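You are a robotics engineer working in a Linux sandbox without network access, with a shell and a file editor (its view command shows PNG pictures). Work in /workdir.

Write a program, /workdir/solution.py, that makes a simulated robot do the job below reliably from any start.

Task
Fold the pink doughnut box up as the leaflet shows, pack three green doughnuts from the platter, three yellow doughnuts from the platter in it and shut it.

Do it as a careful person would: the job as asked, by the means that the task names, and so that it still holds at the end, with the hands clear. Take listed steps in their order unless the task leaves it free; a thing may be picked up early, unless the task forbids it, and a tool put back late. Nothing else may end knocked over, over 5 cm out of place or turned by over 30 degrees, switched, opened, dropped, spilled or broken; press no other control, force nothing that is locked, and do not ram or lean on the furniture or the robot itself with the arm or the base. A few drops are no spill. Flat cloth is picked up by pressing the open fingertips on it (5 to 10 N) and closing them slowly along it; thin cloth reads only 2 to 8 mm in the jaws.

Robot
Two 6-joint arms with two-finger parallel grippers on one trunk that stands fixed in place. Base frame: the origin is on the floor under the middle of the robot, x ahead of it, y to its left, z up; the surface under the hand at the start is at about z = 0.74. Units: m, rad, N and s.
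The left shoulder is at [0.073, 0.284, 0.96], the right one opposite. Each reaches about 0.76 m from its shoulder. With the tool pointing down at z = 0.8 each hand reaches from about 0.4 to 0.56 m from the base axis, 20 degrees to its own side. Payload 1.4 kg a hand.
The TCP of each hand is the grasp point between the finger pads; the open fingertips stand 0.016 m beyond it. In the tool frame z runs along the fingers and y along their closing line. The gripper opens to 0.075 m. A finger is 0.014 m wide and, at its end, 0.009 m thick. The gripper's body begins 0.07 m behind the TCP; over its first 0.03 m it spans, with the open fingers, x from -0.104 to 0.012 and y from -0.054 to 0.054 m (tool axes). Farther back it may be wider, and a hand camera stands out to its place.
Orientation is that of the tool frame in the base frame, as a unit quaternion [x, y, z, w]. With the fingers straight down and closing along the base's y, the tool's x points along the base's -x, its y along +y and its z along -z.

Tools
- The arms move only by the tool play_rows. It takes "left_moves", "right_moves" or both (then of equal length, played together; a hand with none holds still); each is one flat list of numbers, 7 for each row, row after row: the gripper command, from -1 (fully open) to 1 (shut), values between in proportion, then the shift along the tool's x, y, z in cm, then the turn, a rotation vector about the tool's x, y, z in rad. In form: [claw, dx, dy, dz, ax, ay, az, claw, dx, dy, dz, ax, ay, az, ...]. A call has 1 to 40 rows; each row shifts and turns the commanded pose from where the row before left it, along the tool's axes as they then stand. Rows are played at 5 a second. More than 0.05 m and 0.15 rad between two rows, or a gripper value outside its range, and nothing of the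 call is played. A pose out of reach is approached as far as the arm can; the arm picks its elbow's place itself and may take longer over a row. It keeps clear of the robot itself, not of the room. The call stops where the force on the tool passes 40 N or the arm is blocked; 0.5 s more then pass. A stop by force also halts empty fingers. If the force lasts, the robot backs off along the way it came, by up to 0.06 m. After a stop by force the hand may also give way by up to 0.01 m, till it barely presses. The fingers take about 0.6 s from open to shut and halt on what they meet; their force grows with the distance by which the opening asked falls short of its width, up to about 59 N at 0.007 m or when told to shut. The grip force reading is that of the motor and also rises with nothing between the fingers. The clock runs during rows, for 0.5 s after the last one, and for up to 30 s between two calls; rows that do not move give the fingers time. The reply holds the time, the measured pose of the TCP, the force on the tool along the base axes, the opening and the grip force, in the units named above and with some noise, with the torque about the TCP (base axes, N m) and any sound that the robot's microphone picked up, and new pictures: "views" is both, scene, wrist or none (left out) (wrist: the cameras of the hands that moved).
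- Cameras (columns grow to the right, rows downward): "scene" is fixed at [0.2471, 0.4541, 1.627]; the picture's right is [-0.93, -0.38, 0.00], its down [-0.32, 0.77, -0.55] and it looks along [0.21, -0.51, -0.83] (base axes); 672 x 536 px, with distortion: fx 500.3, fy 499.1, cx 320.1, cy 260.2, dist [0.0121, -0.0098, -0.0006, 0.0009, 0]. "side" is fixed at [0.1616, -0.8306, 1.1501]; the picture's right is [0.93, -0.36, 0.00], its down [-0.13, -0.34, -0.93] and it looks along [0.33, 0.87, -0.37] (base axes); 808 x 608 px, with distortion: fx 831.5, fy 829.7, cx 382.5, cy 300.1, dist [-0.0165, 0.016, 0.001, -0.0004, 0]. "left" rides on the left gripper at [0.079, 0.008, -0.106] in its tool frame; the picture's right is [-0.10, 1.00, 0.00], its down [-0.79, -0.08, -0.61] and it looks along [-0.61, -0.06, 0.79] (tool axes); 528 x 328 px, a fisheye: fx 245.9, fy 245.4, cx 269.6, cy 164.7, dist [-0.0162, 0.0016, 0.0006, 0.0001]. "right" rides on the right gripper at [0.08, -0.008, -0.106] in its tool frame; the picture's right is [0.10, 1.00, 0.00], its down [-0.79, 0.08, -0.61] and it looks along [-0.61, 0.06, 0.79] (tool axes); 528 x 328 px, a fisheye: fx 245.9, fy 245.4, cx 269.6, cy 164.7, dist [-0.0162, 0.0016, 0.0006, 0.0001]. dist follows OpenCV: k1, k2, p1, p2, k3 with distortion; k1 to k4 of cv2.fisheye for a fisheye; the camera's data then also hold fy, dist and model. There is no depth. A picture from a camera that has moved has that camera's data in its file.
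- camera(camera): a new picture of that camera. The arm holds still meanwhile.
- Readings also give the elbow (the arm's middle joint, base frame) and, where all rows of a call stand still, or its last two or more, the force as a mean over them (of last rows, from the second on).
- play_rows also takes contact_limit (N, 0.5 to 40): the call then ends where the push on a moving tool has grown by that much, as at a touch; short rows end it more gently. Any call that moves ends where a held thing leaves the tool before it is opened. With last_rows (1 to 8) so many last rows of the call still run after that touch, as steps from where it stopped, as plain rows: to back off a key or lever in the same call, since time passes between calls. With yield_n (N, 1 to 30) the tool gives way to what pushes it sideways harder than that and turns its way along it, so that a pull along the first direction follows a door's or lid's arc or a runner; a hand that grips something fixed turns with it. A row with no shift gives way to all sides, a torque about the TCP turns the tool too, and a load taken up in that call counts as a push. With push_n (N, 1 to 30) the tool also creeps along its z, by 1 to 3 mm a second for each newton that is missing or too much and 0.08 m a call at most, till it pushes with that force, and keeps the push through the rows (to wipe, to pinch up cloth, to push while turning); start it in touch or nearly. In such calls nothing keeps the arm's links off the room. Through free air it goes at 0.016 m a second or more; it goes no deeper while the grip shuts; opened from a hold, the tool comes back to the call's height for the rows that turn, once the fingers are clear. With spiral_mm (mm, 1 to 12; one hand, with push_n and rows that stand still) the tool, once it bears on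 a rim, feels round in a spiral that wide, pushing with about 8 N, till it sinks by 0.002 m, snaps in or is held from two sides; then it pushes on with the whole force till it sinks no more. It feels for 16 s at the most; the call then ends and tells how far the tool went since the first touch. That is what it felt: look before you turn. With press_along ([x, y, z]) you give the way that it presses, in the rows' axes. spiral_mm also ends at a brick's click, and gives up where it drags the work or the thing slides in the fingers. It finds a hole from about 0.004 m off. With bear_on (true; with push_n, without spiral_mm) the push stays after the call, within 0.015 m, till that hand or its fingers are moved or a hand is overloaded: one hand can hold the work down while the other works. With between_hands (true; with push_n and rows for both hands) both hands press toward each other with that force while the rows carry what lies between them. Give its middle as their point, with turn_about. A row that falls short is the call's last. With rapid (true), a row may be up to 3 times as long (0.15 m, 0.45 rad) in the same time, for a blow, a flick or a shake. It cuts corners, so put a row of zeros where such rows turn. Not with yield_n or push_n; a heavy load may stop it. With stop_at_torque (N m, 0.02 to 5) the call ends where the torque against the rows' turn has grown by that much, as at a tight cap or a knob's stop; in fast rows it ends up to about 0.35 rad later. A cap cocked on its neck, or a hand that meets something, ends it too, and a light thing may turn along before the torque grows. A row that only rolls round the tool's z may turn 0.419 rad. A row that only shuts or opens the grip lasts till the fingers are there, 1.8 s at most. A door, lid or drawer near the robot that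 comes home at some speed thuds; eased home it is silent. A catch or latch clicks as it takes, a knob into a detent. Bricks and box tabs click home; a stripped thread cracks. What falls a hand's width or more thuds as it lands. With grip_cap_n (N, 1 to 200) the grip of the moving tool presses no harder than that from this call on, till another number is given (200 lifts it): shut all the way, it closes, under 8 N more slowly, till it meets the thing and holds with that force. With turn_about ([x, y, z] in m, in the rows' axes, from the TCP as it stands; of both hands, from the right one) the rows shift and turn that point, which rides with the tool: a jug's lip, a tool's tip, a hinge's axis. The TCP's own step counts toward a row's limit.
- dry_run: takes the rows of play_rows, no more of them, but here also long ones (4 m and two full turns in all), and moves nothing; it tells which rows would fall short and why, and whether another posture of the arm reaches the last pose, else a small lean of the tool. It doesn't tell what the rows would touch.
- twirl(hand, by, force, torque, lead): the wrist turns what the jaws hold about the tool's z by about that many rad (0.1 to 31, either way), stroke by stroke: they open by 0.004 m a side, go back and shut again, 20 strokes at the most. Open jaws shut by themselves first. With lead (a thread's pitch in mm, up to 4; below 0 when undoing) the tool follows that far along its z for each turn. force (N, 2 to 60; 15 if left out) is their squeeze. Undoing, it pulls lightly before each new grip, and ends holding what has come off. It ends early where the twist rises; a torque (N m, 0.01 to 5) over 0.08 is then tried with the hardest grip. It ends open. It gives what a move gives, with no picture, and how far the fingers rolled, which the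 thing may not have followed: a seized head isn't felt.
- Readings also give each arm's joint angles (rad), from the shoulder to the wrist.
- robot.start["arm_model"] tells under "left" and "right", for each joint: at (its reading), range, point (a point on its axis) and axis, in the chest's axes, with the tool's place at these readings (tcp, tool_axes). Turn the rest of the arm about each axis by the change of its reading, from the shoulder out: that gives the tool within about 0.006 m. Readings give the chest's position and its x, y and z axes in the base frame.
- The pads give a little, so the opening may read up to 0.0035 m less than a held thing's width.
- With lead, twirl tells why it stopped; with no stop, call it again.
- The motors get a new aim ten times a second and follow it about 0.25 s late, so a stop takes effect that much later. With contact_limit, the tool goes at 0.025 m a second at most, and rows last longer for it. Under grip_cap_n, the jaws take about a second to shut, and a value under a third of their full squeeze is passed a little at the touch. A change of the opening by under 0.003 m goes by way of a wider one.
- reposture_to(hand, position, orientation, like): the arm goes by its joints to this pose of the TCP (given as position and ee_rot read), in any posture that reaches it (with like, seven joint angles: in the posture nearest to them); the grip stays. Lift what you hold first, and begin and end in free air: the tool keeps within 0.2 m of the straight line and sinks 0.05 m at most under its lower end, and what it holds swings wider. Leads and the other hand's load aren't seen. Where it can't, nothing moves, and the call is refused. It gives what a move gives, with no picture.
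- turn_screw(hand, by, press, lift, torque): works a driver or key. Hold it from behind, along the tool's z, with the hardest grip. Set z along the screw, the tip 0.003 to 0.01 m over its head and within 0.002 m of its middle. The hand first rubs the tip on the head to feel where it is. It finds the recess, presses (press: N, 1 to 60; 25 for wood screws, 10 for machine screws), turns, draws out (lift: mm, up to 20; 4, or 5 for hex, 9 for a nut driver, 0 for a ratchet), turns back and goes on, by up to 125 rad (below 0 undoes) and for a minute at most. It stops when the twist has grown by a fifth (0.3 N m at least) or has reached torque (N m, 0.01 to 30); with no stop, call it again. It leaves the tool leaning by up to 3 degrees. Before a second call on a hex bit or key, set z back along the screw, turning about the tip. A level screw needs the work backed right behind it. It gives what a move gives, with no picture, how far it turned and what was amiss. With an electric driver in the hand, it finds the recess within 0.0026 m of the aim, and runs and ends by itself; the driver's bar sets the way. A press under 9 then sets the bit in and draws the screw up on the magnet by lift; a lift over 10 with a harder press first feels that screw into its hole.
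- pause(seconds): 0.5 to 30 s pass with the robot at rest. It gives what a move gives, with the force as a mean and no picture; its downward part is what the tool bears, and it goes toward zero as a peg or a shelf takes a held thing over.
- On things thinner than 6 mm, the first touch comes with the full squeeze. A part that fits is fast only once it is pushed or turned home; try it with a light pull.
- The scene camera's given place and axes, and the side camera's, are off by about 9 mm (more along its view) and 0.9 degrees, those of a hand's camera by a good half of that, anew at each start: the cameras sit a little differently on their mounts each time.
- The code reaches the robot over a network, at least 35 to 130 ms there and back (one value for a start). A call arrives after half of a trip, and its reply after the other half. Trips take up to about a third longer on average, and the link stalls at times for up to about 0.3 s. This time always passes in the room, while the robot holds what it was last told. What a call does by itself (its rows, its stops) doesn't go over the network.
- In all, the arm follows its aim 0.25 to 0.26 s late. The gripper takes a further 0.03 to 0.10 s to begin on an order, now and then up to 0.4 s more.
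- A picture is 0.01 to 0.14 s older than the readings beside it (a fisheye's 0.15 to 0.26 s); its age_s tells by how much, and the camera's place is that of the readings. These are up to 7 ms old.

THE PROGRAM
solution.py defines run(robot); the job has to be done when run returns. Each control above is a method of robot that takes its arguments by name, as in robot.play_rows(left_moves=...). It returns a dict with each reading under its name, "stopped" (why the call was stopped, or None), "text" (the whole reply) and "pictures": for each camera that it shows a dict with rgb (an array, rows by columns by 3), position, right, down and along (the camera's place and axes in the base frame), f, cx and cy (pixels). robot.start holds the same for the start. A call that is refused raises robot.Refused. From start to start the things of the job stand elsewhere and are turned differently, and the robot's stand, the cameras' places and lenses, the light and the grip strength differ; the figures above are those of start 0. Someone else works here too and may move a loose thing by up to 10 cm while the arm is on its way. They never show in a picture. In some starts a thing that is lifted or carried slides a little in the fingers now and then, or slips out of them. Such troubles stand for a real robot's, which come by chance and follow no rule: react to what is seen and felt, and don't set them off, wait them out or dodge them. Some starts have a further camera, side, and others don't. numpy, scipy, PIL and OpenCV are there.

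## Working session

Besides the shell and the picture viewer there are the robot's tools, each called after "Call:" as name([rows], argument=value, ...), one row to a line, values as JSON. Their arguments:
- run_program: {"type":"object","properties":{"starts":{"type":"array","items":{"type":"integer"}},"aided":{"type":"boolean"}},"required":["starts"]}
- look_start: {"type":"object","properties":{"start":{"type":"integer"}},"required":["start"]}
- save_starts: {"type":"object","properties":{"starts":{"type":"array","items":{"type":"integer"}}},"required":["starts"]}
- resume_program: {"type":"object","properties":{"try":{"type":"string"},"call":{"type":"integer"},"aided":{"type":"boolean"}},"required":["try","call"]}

Start 0 reads:
clock: 0.0
left_position: [0.2714, -0.019, 0.9546]
left_ee_rot: [0.002, 1.0, -0.004, 0.0]
left_contact_force: [0.2, 0.0, 0.2]
left_ft_torque: [-0.02, -0.03, 0.0]
left_grip_width: 0.075
left_grasp_force: 0.1
left_joint angles: [0.894, 0.538, 0.0, 1.241, 1.358, 1.566, 0.89]
left_elbow: [0.1571, 0.1793, 1.1861]
right_position: [0.2926, -0.3421, 1.0288]
right_ee_rot: [-0.004, 1.0, 0.002, 0.0]
right_contact_force: [0.0, 1.0, 0.4]
right_ft_torque: [-0.04, -0.02, -0.02]
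right_grip_width: 0.0751
right_grasp_force: 0.0
right_joint angles: [-0.152, 0.044, 0.0, 1.587, 1.511, 1.567, -0.161]
right_elbow: [0.0911, -0.3039, 1.2232]
chest position: [0.0001, -0.0, 0.9601]
chest axes: [[1.0, 0.0, 0.0], [0.0, 1.0, 0.0], [0.0, 0.0, 1.0]]
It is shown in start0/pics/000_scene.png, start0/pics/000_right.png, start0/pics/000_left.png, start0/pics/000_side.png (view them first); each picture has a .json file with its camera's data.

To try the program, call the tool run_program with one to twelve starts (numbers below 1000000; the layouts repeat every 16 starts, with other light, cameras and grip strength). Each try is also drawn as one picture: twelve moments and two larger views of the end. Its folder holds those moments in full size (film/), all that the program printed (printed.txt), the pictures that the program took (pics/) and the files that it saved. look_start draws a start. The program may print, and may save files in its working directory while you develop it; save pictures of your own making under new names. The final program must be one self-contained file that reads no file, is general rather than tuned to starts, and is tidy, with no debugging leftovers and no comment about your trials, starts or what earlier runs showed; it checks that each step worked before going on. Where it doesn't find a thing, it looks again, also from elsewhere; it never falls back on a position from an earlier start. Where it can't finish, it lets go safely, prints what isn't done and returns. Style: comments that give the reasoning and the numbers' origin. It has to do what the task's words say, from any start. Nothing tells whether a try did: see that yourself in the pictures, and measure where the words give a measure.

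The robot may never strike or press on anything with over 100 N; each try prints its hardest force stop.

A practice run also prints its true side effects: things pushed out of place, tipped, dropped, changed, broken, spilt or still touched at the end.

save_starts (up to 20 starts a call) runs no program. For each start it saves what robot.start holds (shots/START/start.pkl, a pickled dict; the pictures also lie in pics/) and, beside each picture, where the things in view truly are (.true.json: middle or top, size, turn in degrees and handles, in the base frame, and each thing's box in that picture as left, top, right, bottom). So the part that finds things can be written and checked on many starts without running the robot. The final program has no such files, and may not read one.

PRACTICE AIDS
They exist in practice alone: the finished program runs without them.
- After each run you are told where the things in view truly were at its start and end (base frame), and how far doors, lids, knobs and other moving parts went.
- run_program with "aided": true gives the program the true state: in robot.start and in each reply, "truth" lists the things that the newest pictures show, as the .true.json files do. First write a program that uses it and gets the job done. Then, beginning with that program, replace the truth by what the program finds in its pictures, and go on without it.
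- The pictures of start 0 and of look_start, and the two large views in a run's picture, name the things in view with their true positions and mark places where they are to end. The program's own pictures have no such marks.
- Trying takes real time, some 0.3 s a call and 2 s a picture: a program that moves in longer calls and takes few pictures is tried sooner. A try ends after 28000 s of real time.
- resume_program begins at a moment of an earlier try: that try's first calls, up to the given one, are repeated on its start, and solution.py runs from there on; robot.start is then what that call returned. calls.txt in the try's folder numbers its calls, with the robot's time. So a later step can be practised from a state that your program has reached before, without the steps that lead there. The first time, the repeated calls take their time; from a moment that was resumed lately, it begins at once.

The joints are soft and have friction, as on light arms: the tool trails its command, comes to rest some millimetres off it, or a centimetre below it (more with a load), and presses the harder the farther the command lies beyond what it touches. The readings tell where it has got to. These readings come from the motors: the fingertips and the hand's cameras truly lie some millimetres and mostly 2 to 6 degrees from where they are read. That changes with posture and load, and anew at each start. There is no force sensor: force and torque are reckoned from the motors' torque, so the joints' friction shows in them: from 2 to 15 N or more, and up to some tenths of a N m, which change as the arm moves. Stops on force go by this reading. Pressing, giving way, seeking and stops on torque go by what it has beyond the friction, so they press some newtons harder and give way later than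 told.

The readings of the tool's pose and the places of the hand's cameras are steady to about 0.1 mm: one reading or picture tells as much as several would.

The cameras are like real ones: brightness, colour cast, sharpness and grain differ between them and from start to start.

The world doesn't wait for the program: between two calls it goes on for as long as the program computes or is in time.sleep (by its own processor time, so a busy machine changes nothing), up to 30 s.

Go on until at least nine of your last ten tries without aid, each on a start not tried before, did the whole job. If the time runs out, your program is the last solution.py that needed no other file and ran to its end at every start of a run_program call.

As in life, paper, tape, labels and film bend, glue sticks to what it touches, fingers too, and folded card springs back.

```bash
cd /workdir; ls -laR . | head -50; cat start0/pics/*.json | head -150; nproc; free -g; python3 -c "import sys,cv2,scipy,numpy;print(sys.version,cv2.__version__,scipy.__version__,numpy.__version__)"; pip list 2>/dev/null
```

```text
.:
total 16
drwxr-xr-x  4 agent agent 4096 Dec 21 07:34 .
drwxr-xr-x 22 root  root  4096 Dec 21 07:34 ..
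drwxr-xr-x  2 agent agent 4096 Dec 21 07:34 pics
drwxr-xr-x  3 agent agent 4096 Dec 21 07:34 start0

./pics:
total 8
drwxr-xr-x 2 agent agent 4096 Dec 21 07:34 .
drwxr-xr-x 4 agent agent 4096 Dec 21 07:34 ..

./start0:
total 12
drwxr-xr-x 3 agent agent 4096 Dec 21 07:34 .
drwxr-xr-x 4 agent agent 4096 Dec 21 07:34 ..
drwxr-xr-x 2 agent agent 4096 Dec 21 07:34 pics

./start0/pics:
total 1644
drwxr-xr-x 2 agent agent   4096 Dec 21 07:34 .
drwxr-xr-x 3 agent agent   4096 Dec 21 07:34 ..
-rw-r--r-- 1 agent agent    274 Jan  1  1970 000_left.json
-rw-r--r-- 1 agent agent 237623 Jan  1  1970 000_left.png
-rw-r--r-- 1 agent agent    275 Jan  1  1970 000_right.json
-rw-r--r-- 1 agent agent 268724 Jan  1  1970 000_right.png
-rw-r--r-- 1 agent agent    275 Jan  1  1970 000_scene.json
-rw-r--r-- 1 agent agent 506880 Jan  1  1970 000_scene.png
-rw-r--r-- 1 agent agent    275 Jan  1  1970 000_side.json
-rw-r--r-- 1 agent agent 637061 Jan  1  1970 000_side.png
{"position": [0.1922, -0.0115, 1.0615], "right": [0.1008, 0.9949, -0.0077], "down": [0.786, -0.0749, 0.6137], "along": [0.61, -0.0679, -0.7895], "f": 245.9, "cx": 269.6, "cy": 164.7, "fy": 245.4, "dist": [-0.0162, 0.0016, 0.0006, 0.0001], "model": "fisheye", "age_s": 0.229}{"position": [0.2124, -0.3511, 1.1341], "right": [-0.1068, 0.9943, 0.0026], "down": [0.7843, 0.0827, 0.6148], "along": [0.6111, 0.0677, -0.7887], "f": 245.9, "cx": 269.6, "cy": 164.7, "fy": 245.4, "dist": [-0.0162, 0.0016, 0.0006, 0.0001], "model": "fisheye", "age_s": 0.156}{"position": [0.2471, 0.4541, 1.627], "right": [-0.9252, -0.3796, 0.0], "down": [-0.3162, 0.7707, -0.5532], "along": [0.21, -0.5118, -0.8331], "f": 500.3, "cx": 320.1, "cy": 260.2, "fy": 499.1, "dist": [0.0121, -0.0098, -0.0006, 0.0009, 0], "model": "radial", "age_s": 0.039}{"position": [0.1616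, -0.8306, 1.1501], "right": [0.9344, -0.3562, 0.0], "down": [-0.1314, -0.3447, -0.9295], "along": [0.3311, 0.8685, -0.3689], "f": 831.5, "cx": 382.5, "cy": 300.1, "fy": 829.7, "dist": [-0.0165, 0.016, 0.001, -0.0004, 0], "model": "radial", "age_s": 0.04}2
               total        used        free      shared  buff/cache   available
Mem:               3           0           3           0           0           3
Swap:              0           0           0
3.13.15 (main, Aug  5 2026, 12:25:43) [GCC 15.3.0] 4.12.0 1.16.1 2.3.5
```

View /workdir/start0/pics/000_scene.png

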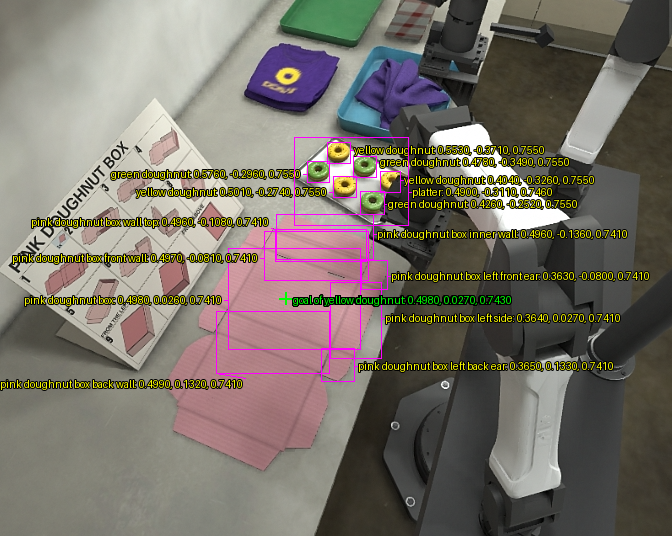

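View /workdir/start0/pics/000_side.png

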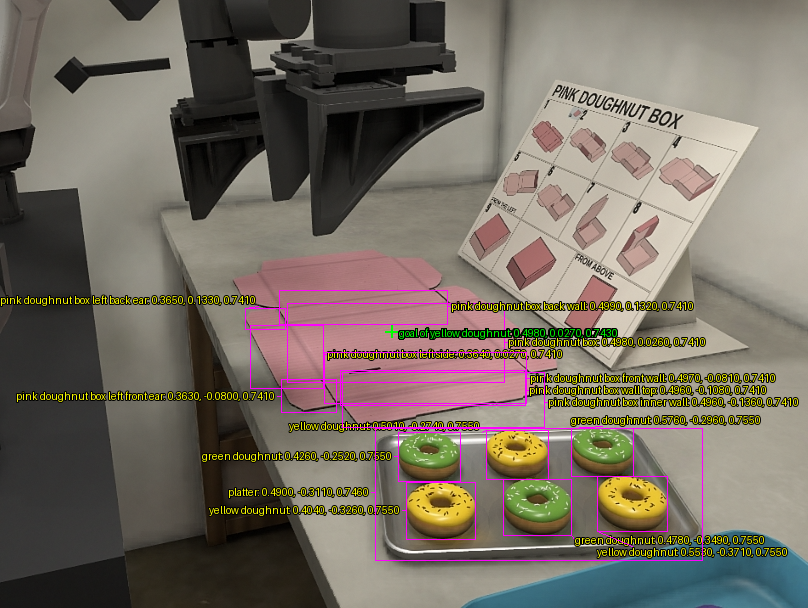

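View /workdir/start0/pics/000_left.png

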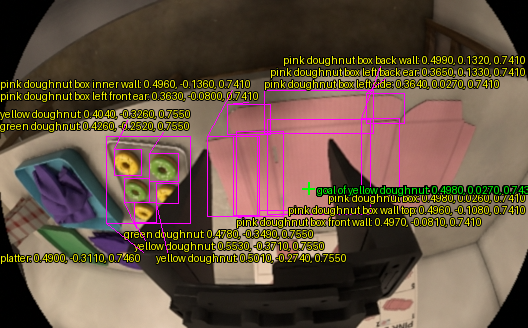

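View /workdir/start0/pics/000_right.png

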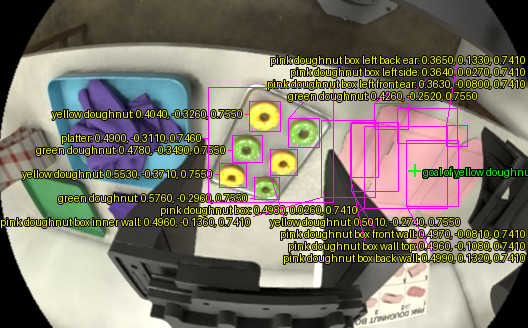

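Call:
save_starts(starts=[0,1,2,3,4,5,6,7,8,9,10,11,12,13,14,15])

```text
shots/0: start.pkl, pics/000_scene.true.json, pics/000_right.true.json, pics/000_left.true.json, pics/000_side.true.json
shots/1: start.pkl, pics/000_scene.true.json, pics/000_right.true.json, pics/000_left.true.json, pics/000_side.true.json
shots/2: start.pkl, pics/000_scene.true.json, pics/000_right.true.json, pics/000_left.true.json, pics/000_side.true.json
shots/3: start.pkl, pics/000_scene.true.json, pics/000_right.true.json, pics/000_left.true.json, pics/000_side.true.json
shots/4: start.pkl, pics/000_scene.true.json, pics/000_right.true.json, pics/000_left.true.json, pics/000_side.true.json
shots/5: start.pkl, pics/000_scene.true.json, pics/000_right.true.json, pics/000_left.true.json, pics/000_side.true.json
shots/6: start.pkl, pics/000_scene.true.json, pics/000_right.true.json, pics/000_left.true.json, pics/000_side.true.json
shots/7: start.pkl, pics/000_scene.true.json, pics/000_right.true.json, pics/000_left.true.json, pics/000_side.true.json
shots/8: start.pkl, pics/000_scene.true.json, pics/000_right.true.json, pics/000_left.true.json, pics/000_side.true.json
shots/9: start.pkl, pics/000_scene.true.json, pics/000_right.true.json, pics/000_left.true.json, pics/000_side.true.json
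shots/10: start.pkl, pics/000_scene.true.json, pics/000_right.true.json, pics/000_left.true.json, pics/000_side.true.json
shots/11: start.pkl, pics/000_scene.true.json, pics/000_right.true.json, pics/000_left.true.json, pics/000_side.true.json
shots/12: start.pkl, pics/000_scene.true.json, pics/000_right.true.json, pics/000_left.true.json, pics/000_side.true.json
shots/13: start.pkl, pics/000_scene.true.json, pics/000_right.true.json, pics/000_left.true.json, pics/000_side.true.json
shots/14: start.pkl, pics/000_scene.true.json, pics/000_right.true.json, pics/000_left.true.json, pics/000_side.true.json
shots/15: start.pkl, pics/000_scene.true.json, pics/000_right.true.json, pics/000_left.true.json, pics/000_side.true.json
```

```bash
cd /workdir; ls -la shots/0 shots/0/pics; cat shots/0/pics/000_scene.true.json; echo; cat shots/0/pics/000_side.true.json | head -c 1500; python3 -c "
import pickle
d=pickle.load(open('shots/0/start.pkl','rb'))
for k,v in d.items():
    if k=='pictures':
        for c,p in v.items(): print(c,{a:(b if a!='rgb' else b.shape) for a,b in p.items()})
    else: print(k,':',v)
"
```

```text
shots/0:
total 3528
drwxr-xr-x  3 agent agent    4096 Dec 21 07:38 .
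drwxr-xr-x 18 agent agent    4096 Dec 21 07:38 ..
drwxr-xr-x  2 agent agent    4096 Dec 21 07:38 pics
-rw-r--r--  1 agent agent 3598977 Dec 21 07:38 start.pkl

shots/0/pics:
total 1592
drwxr-xr-x 2 agent agent   4096 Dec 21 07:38 .
drwxr-xr-x 3 agent agent   4096 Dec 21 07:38 ..
-rw-r--r-- 1 agent agent    274 Jan  1  1970 000_left.json
-rw-r--r-- 1 agent agent 215391 Jan  1  1970 000_left.png
-rw-r--r-- 1 agent agent   3165 Jan  1  1970 000_left.true.json
-rw-r--r-- 1 agent agent    275 Jan  1  1970 000_right.json
-rw-r--r-- 1 agent agent 242990 Jan  1  1970 000_right.png
-rw-r--r-- 1 agent agent   3195 Jan  1  1970 000_right.true.json
-rw-r--r-- 1 agent agent    275 Jan  1  1970 000_scene.json
-rw-r--r-- 1 agent agent 494228 Jan  1  1970 000_scene.png
-rw-r--r-- 1 agent agent   3196 Jan  1  1970 000_scene.true.json
-rw-r--r-- 1 agent agent    275 Jan  1  1970 000_side.json
-rw-r--r-- 1 agent agent 629370 Jan  1  1970 000_side.png
-rw-r--r-- 1 agent agent   3196 Jan  1  1970 000_side.true.json
{"time_s": 0.0, "things": [{"name": "pink doughnut box", "centre": [0.498, 0.026, 0.741], "size": [0.218, 0.163, 0.003], "yaw": -1.0, "tilt": 0, "foot_top_z": [0.74, 0.743], "box": [228, 248, 360, 349]}, {"name": "green doughnut", "centre": [0.426, -0.252, 0.755], "size": [0.056, 0.056, 0.023], "yaw": 73.0, "tilt": 0, "foot_top_z": [0.744, 0.767], "box": [360, 191, 384, 214]}, {"name": "pink doughnut box inside", "top": [0.498, 0.027, 0.743], "size": [0.191, 0.126], "yaw": -1.0}, {"name": "green doughnut", "centre": [0.478, -0.349, 0.755], "size": [0.056, 0.056, 0.023], "yaw": -74.0, "tilt": 0, "foot_top_z": [0.744, 0.767], "box": [353, 156, 376, 177]}, {"name": "green doughnut", "centre": [0.576, -0.296, 0.755], "size": [0.056, 0.056, 0.023], "yaw": -3.0, "tilt": 0, "foot_top_z":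 [0.744, 0.767], "box": [307, 161, 329, 182]}, {"name": "yellow doughnut", "centre": [0.553, -0.371, 0.755], "size": [0.056, 0.056, 0.023], "yaw": 68.0, "tilt": 0, "foot_top_z": [0.744, 0.767], "box": [327, 142, 350, 163]}, {"name": "yellow doughnut", "centre": [0.501, -0.274, 0.755], "size": [0.056, 0.056, 0.023], "yaw": -145.0, "tilt": 0, "foot_top_z": [0.744, 0.767], "box": [333, 176, 356, 197]}, {"name": "yellow doughnut", "centre": [0.404, -0.326, 0.755], "size": [0.056, 0.056, 0.023], "yaw": 144.0, "tilt": 0, "foot_top_z": [0.744, 0.767], "box": [380, 171, 400, 192]}, {"name": "pink doughnut box left front ear", "centre": [0.363, -0.08, 0.741], "handles": [[0.373, -0.103, 0.741]], "moves": "turns", "axis": [-1.0, 0.01, 0.0], "pivot": [0.363, -0.051, 0.741], "now": -0.0, "shut_open": [90.0, 0.0], "box": [361, 260, 387, 289]}, {"name": "pink doughnut box left side", "centre": [0.364, 0.027, 0.741], "moves": "turns", "axis": [0.01, 1.0, 0.0], "pivot": [0.389, 0.027, 0.741], "now": 0.0, "shut_open": [90.0, 0.0], "box": [330, 282, 381, 358]}, {"name": "pink doughnut box left back ear", "centre": [0.365, 0.133, 0.741], "handles": [[0.376, 0.154, 0.741]], "moves": "turns", "axis": [1.0, -0.01, 0.0], "pivot": [0.364, 0.105, 0.741], "now": 0.0, "shut_open": [90.0, 0.0], "box": [321, 348, 354, 381]}, {"name": "pink doughnut box front wall", "centre": [0.497, -0.081, 0.741], "moves": "turns", "axis": [-1.0, 0.01, 0.0], "pivot": [0.497, -0.056, 0.741], "now": -0.0, "shut_open": [90.0, 0.0], "box": [264, 231, 368, 280]}, {"name": "pink doughnut box wall top", "centre": [0.496, -0.108, 0.741], "moves": "turns", "axis": [-1.0, 0.01, 0.0], "pivot": [0.496, -0.105, 0.741], "now": -0.0, "shut_open": [90.0, 0.0], "box": [275, 229, 366, 261]}, {"name": "pink doughnut box inner wall",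 "centre": [0.496, -0.136, 0.741], "handles": [[0.496, -0.152, 0.741]], "moves": "turns", "axis": [-1.0, 0.01, 0.0], "pivot": [0.496, -0.112, 0.741], "now": -0.0, "shut_open": [90.0, 0.0], "box": [276, 214, 373, 259]}, {"name": "platter", "centre": [0.49, -0.311, 0.746], "size": [0.17, 0.25, 0.012], "yaw": -107.0, "tilt": 0, "foot_top_z": [0.74, 0.752], "box": [294, 137, 408, 225]}, {"name": "pink doughnut box back wall", "centre": [0.499, 0.132, 0.741], "moves": "turns", "axis": [1.0, -0.01, 0.0], "pivot": [0.499, 0.107, 0.741], "now": -0.0, "shut_open": [90.0, 0.0], "box": [216, 311, 329, 373]}]}
{"time_s": 0.0, "things": [{"name": "pink doughnut box", "centre": [0.498, 0.026, 0.741], "size": [0.218, 0.163, 0.003], "yaw": -1.0, "tilt": 0, "foot_top_z": [0.74, 0.743], "box": [287, 303, 504, 382]}, {"name": "green doughnut", "centre": [0.426, -0.252, 0.755], "size": [0.056, 0.056, 0.023], "yaw": 73.0, "tilt": 0, "foot_top_z": [0.744, 0.767], "box": [398, 432, 460, 481]}, {"name": "pink doughnut box inside", "top": [0.498, 0.027, 0.743], "size": [0.191, 0.126], "yaw": -1.0}, {"name": "green doughnut", "centre": [0.478, -0.349, 0.755], "size": [0.056, 0.056, 0.023], "yaw": -74.0, "tilt": 0, "foot_top_z": [0.744, 0.767], "box": [503, 479, 571, 535]}, {"name": "green doughnut", "centre": [0.576, -0.296, 0.755], "size": [0.056, 0.056, 0.023], "yaw": -3.0, "tilt": 0, "foot_top_z": [0.744, 0.767], "box": [571, 428, 633, 476]}, {"name": "yellow doughnut", "centre": [0.553, -0.371, 0.755], "size": [0.056, 0.056, 0.023], "yaw": 68.0, "tilt": 0, "foot_top_z": [0.744, 0.767], "box": [597, 476, 667, 531]}, {"name": "yellow doughnut", "centre": [0.501, -0.274, 0.755], "size": [0.056, 0.056, 0.023], "yaw": -145.0, "tilt": 0, "foot_top_z": [0.744, 0.767], "box": [486, 430, 548, 479]}, {"name":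 "yellow doughnut", "centre": [0.404, -0.326, 0.755], "size": [0.056, 0.056, 0.023], "yaw": 144.0, "tilt": 0, "foot_top_z": [0.744, 0.767], "box": [406, 482, 475, 539]}, {"name": "pink doughnut box left front ear", "centre": [0.363, -0.08, 0.741], "handles": [[0.373, -0.103, 0.741]], "moves": "turstopped : None
text : clock: 0.0
left_position: [0.2714, -0.019, 0.9546]
left_ee_rot: [0.002, 1.0, -0.004, 0.0]
left_contact_force: [0.2, 0.0, 0.2]
left_ft_torque: [-0.02, -0.03, 0.0]
left_grip_width: 0.075
left_grasp_force: 0.1
left_joint angles: [0.894, 0.538, 0.0, 1.241, 1.358, 1.566, 0.89]
left_elbow: [0.1571, 0.1793, 1.1861]
right_position: [0.2926, -0.3421, 1.0288]
right_ee_rot: [-0.004, 1.0, 0.002, 0.0]
right_contact_force: [0.0, 1.0, 0.4]
right_ft_torque: [-0.04, -0.02, -0.02]
right_grip_width: 0.0751
right_grasp_force: 0.0
right_joint angles: [-0.152, 0.044, 0.0, 1.587, 1.511, 1.567, -0.161]
right_elbow: [0.0911, -0.3039, 1.2232]
chest position: [0.0001, -0.0, 0.9601]
chest axes: [[1.0, 0.0, 0.0], [0.0, 1.0, 0.0], [0.0, 0.0, 1.0]]
clock : 0.0
left_position : [0.2714, -0.019, 0.9546]
left_ee_rot : [0.002, 1.0, -0.004, 0.0]
left_contact_force : [0.2, 0.0, 0.2]
left_ft_torque : [-0.02, -0.03, 0.0]
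left_grip_width : 0.075
left_grasp_force : 0.1
left_joint angles : [0.894, 0.538, 0.0, 1.241, 1.358, 1.566, 0.89]
left_elbow : [0.1571, 0.1793, 1.1861]
right_position : [0.2926, -0.3421, 1.0288]
right_ee_rot : [-0.004, 1.0, 0.002, 0.0]
right_contact_force : [0.0, 1.0, 0.4]
right_ft_torque : [-0.04, -0.02, -0.02]
right_grip_width : 0.0751
right_grasp_force : 0.0
right_joint angles : [-0.152, 0.044, 0.0, 1.587, 1.511, 1.567, -0.161]
right_elbow : [0.0911, -0.3039, 1.2232]
chest position : [0.0001, -0.0, 0.9601]
chest axes : [[1.0, 0.0, 0.0], [0.0, 1.0, 0.0], [0.0, 0.0, 1.0]]
scene {'position': array([0.2471, 0.4541, 1.627 ]), 'right': array([-0.9252, -0.3796,  0.    ]), 'down': array([-0.3162,  0.7707, -0.5532]), 'along': array([ 0.21  , -0.5118, -0.8331]), 'f': 500.3, 'cx': 320.1, 'cy': 260.2, 'fy': 499.1, 'dist': array([ 0.0121, -0.0098, -0.0006,  0.0009,  0.    ]), 'model': 'radial', 'age_s': 0.039, 'rgb': (536, 672, 3)}
right {'position': array([ 0.2124, -0.3511,  1.1341]), 'right': array([-0.1068,  0.9943,  0.0026]), 'down': array([0.7843, 0.0827, 0.6148]), 'along': array([ 0.6111,  0.0677, -0.7887]), 'f': 245.9, 'cx': 269.6, 'cy': 164.7, 'fy': 245.4, 'dist': array([-0.0162,  0.0016,  0.0006,  0.0001]), 'model': 'fisheye', 'age_s': 0.156, 'rgb': (328, 528, 3)}
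left {'position': array([ 0.1922, -0.0115,  1.0615]), 'right': array([ 0.1008,  0.9949, -0.0077]), 'down': array([ 0.786 , -0.0749,  0.6137]), 'along': array([ 0.61  , -0.0679, -0.7895]), 'f': 245.9, 'cx': 269.6, 'cy': 164.7, 'fy': 245.4, 'dist': array([-0.0162,  0.0016,  0.0006,  0.0001]), 'model': 'fisheye', 'age_s': 0.229, 'rgb': (328, 528, 3)}
side {'position': array([ 0.1616, -0.8306,  1.1501]), 'right': array([ 0.9344, -0.3562,  0.    ]), 'down': array([-0.1314, -0.3447, -0.9295]), 'along': array([ 0.3311,  0.8685, -0.3689]), 'f': 831.5, 'cx': 382.5, 'cy': 300.1, 'fy': 829.7, 'dist': array([-0.0165,  0.016 ,  0.001 , -0.0004,  0.    ]), 'model': 'radial', 'age_s': 0.04, 'rgb': (608, 808, 3)}
arm_model : {'left': {'at': [0.89396, 0.53826, 0.0, 1.24023, 1.35787, 1.56556, 0.89082], 'range': [[-2.58309, 3.01942], [-1.53589, 2.05949], [0.0, 0.0], [0.03491, 3.05433], [-1.53589, 1.53589], [0.03491, 3.10669], [-2.05949, 2.05949]], 'point': [[0.06, 0.3, -0.0409], [0.0725, 0.2844, 0.0], [0.0725, 0.2844, 0.0], [0.1573, 0.1789, 0.2267], [0.3152, -0.0176, 0.2348], [0.3402, -0.0487, 0.161], [0.3154, -0.0182, 0.1255]], 'axis': [[0.0, 0.0, -1.0], [0.7795, 0.6264, 0.0], [0.0, 0.0, 0.0], [0.7795, 0.6264, 0.0], [0.7795, 0.6264, 0.0], [0.6264, -0.7795, 0.0052], [0.0008, 0.0073, 1.0]], 'slides': [False, False, False, False, False, False, False], 'tcp': [0.2713, -0.019, -0.0054], 'tool_axes': [[-1.0, 0.0031, 0.0008], [0.0031, 1.0, -0.0073], [-0.0008, -0.0073, -1.0]]}, 'right': {'at': [-0.15167, 0.04328, 0.0, 1.58668, 1.51128, 1.56731, -0.16109], 'range': [[-2.58309, 3.01942], [-1.53589, 2.05949], [0.0, 0.0], [0.03491, 3.05433], [-1.53589, 1.53589], [0.03491, 3.10669], [-2.05949, 2.05949]], 'point': [[0.06, -0.3, -0.0409], [0.0798, -0.303, 0.0], [0.0798, -0.303, 0.0], [0.0911, -0.3047, 0.2638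], [0.3364, -0.3422, 0.3092], [0.3754, -0.3482, 0.2352], [0.3364, -0.3421, 0.1999]], 'axis': [[0.0, 0.0, 1.0], [0.1511, 0.9885, 0.0], [0.0, 0.0, 0.0], [0.1511, 0.9885, 0.0], [0.1511, 0.9885, 0.0], [-0.9885, 0.1511, -0.0003], [0.0008, 0.0034, -1.0]], 'slides': [False, False, False, False, False, False, False], 'tcp': [0.2925, -0.3421, 0.0688], 'tool_axes': [[-1.0, -0.0094, -0.0008], [-0.0094, 1.0, 0.0034], [0.0008, 0.0034, -1.0]]}}
```

```bash
cd /workdir; mkdir -p dev view; cat > dev/mont.py <<'E'
import sys,cv2,numpy as np
def mont(files,out,cols,scale=1.0,labels=None):
    ims=[]
    for i,f in enumerate(files):
        im=cv2.imread(f) if isinstance(f,str) else f
        if im is None: im=np.zeros((100,100,3),np.uint8)
        if scale!=1: im=cv2.resize(im,None,fx=scale,fy=scale,interpolation=cv2.INTER_AREA if scale<1 else cv2.INTER_CUBIC)
        im=im.copy()
        if labels: cv2.putText(im,str(labels[i]),(4,16),0,0.5,(0,255,255),1)
        ims.append(im)
    h=max(i.shape[0] for i in ims);w=max(i.shape[1] for i in ims)
    rows=(len(ims)+cols-1)//cols
    M=np.zeros((rows*h,cols*w,3),np.uint8)
    for k,im in enumerate(ims):
        M[k//cols*h:k//cols*h+im.shape[0],k%cols*w:k%cols*w+im.shape[1]]=im
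    cv2.imwrite(out,M)
if __name__=='__main__':
    mont(sys.argv[4:],sys.argv[1],int(sys.argv[2]),float(sys.argv[3]),[f.split('/')[-1][:-4] for f in sys.argv[4:]])
E
cd dev; python3 -c "
from mont import mont
mont([f'../shots/{i}/pics/000_scene.png' for i in range(8)],'../view/a.png',4,0.75,list(range(8)))
mont([f'../shots/{i}/pics/000_scene.png' for i in range(8,16)],'../view/b.png',4,0.75,list(range(8,16)))
import cv2
im=cv2.imread('../shots/0/pics/000_side.png')[60:380,440:780]
cv2.imwrite('../view/c.png',cv2.resize(im,None,fx=4,fy=4,interpolation=cv2.INTER_CUBIC))
import json,pickle
for i in range(16):
    t=json.load(open(f'../shots/{i}/pics/000_scene.true.json'))['things']
    d=pickle.load(open(f'../shots/{i}/start.pkl','rb'))
    print(i,[(x['name'],x.get('centre'),x.get('size'),x.get('yaw')) for x in t if x['name'] in('pink doughnut box','platter')], sum('doughnut'==x['name'].split()[-1] for x in t), d['pictures']['scene']['position'],d['pictures']['scene']['rgb'].shape,d['pictures']['left']['rgb'].shape, d['chest position'])
"
```

```text
0 [('pink doughnut box', [0.498, 0.026, 0.741], [0.218, 0.163, 0.003], -1.0), ('platter', [0.49, -0.311, 0.746], [0.17, 0.25, 0.012], -107.0)] 6 [0.2471 0.4541 1.627 ] (536, 672, 3) (328, 528, 3) [0.0001, -0.0, 0.9601]
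1 [('pink doughnut box', [0.381, 0.263, 0.741], [0.218, 0.163, 0.003], -7.0)] 6 [0.5169 0.7461 1.6079] (536, 672, 3) (328, 528, 3) [-0.0002, 0.0002, 0.96]
2 [('pink doughnut box', [0.403, 0.178, 0.741], [0.218, 0.163, 0.003], -12.0), ('platter', [0.363, -0.164, 0.746], [0.17, 0.25, 0.012], -61.0)] 6 [0.0925 0.6811 1.5218] (536, 672, 3) (328, 528, 3) [-0.0002, 0.0, 0.96]
3 [('pink doughnut box', [0.355, 0.124, 0.741], [0.218, 0.163, 0.003], -8.0), ('platter', [0.423, -0.207, 0.746], [0.17, 0.25, 0.012], 179.0)] 6 [ 0.0193 -0.0093  1.4723] (536, 672, 3) (328, 528, 3) [-0.0, 0.0, 0.96]
4 [('pink doughnut box', [0.452, 0.09, 0.741], [0.218, 0.163, 0.003], 17.0), ('platter', [0.483, -0.255, 0.746], [0.17, 0.25, 0.012], -115.0)] 6 [ 0.1471 -0.6946  1.3449] (536, 672, 3) (328, 528, 3) [0.0002, 0.0001, 0.9599]
5 [('pink doughnut box', [0.394, 0.25, 0.741], [0.218, 0.163, 0.003], -16.0), ('platter', [0.355, -0.123, 0.746], [0.17, 0.25, 0.012], 148.0)] 6 [-0.4162 -0.9698  1.8288] (536, 672, 3) (328, 528, 3) [0.0, 0.0001, 0.96]
6 [('pink doughnut box', [0.411, 0.333, 0.741], [0.218, 0.163, 0.003], 7.0)] 6 [ 0.4037 -0.6451  1.5659] (536, 672, 3) (328, 528, 3) [0.0, 0.0, 0.96]
7 [('pink doughnut box', [0.395, 0.204, 0.741], [0.218, 0.163, 0.003], 2.0), ('platter', [0.394, -0.11, 0.746], [0.17, 0.25, 0.012], -103.0)] 6 [ 0.6753 -0.7499  1.6147] (536, 672, 3) (328, 528, 3) [0.0, -0.0001, 0.96]
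8 [('pink doughnut box', [0.456, 0.349, 0.741], [0.218, 0.163, 0.003], 4.0)] 6 [ 0.4161 -0.7222  1.4518] (536, 672, 3) (328, 528, 3) [-0.0001, -0.0002, 0.96]
9 [('pink doughnut box', [0.399, 0.183, 0.741], [0.218, 0.163, 0.003], 3.0)] 6 [0.6328 0.6308 1.5714] (536, 672, 3) (328, 528, 3) [-0.0, -0.0, 0.9601]
10 [('pink doughnut box', [0.44, 0.125, 0.741], [0.218, 0.163, 0.003], 3.0)] 6 [-0.6417 -1.0855  1.8352] (536, 672, 3) (328, 528, 3) [0.0001, -0.0001, 0.9599]
11 [('pink doughnut box', [0.334, 0.189, 0.741], [0.218, 0.163, 0.003], 0.0), ('platter', [0.348, -0.103, 0.746], [0.17, 0.25, 0.012], 90.0)] 6 [ 0.5684 -0.5315  1.333 ] (536, 672, 3) (328, 528, 3) [0.0, 0.0, 0.96]
12 [('pink doughnut box', [0.399, 0.234, 0.741], [0.218, 0.163, 0.003], -7.0), ('platter', [0.473, -0.124, 0.746], [0.17, 0.25, 0.012], 10.0)] 6 [0.5674 0.693  1.5887] (536, 672, 3) (328, 528, 3) [-0.0001, 0.0001, 0.96]
13 [('pink doughnut box', [0.398, 0.18, 0.741], [0.218, 0.163, 0.003], 34.0), ('platter', [0.355, -0.137, 0.746], [0.17, 0.25, 0.012], -86.0)] 6 [ 0.6376 -0.6736  1.7635] (536, 672, 3) (328, 528, 3) [-0.0001, -0.0001, 0.9599]
14 [('pink doughnut box', [0.449, 0.243, 0.741], [0.218, 0.163, 0.003], -5.0), ('platter', [0.453, -0.093, 0.746], [0.17, 0.25, 0.012], -102.0)] 6 [0.1084 0.6794 1.6136] (536, 672, 3) (328, 528, 3) [0.0003, 0.0001, 0.9599]
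15 [('pink doughnut box', [0.499, 0.125, 0.741], [0.218, 0.163, 0.003], -4.0), ('platter', [0.467, -0.23, 0.746], [0.17, 0.25, 0.012], -17.0)] 6 [0.27   0.6093 1.563 ] (536, 672, 3) (328, 528, 3) [-0.0001, 0.0, 0.9598]
```

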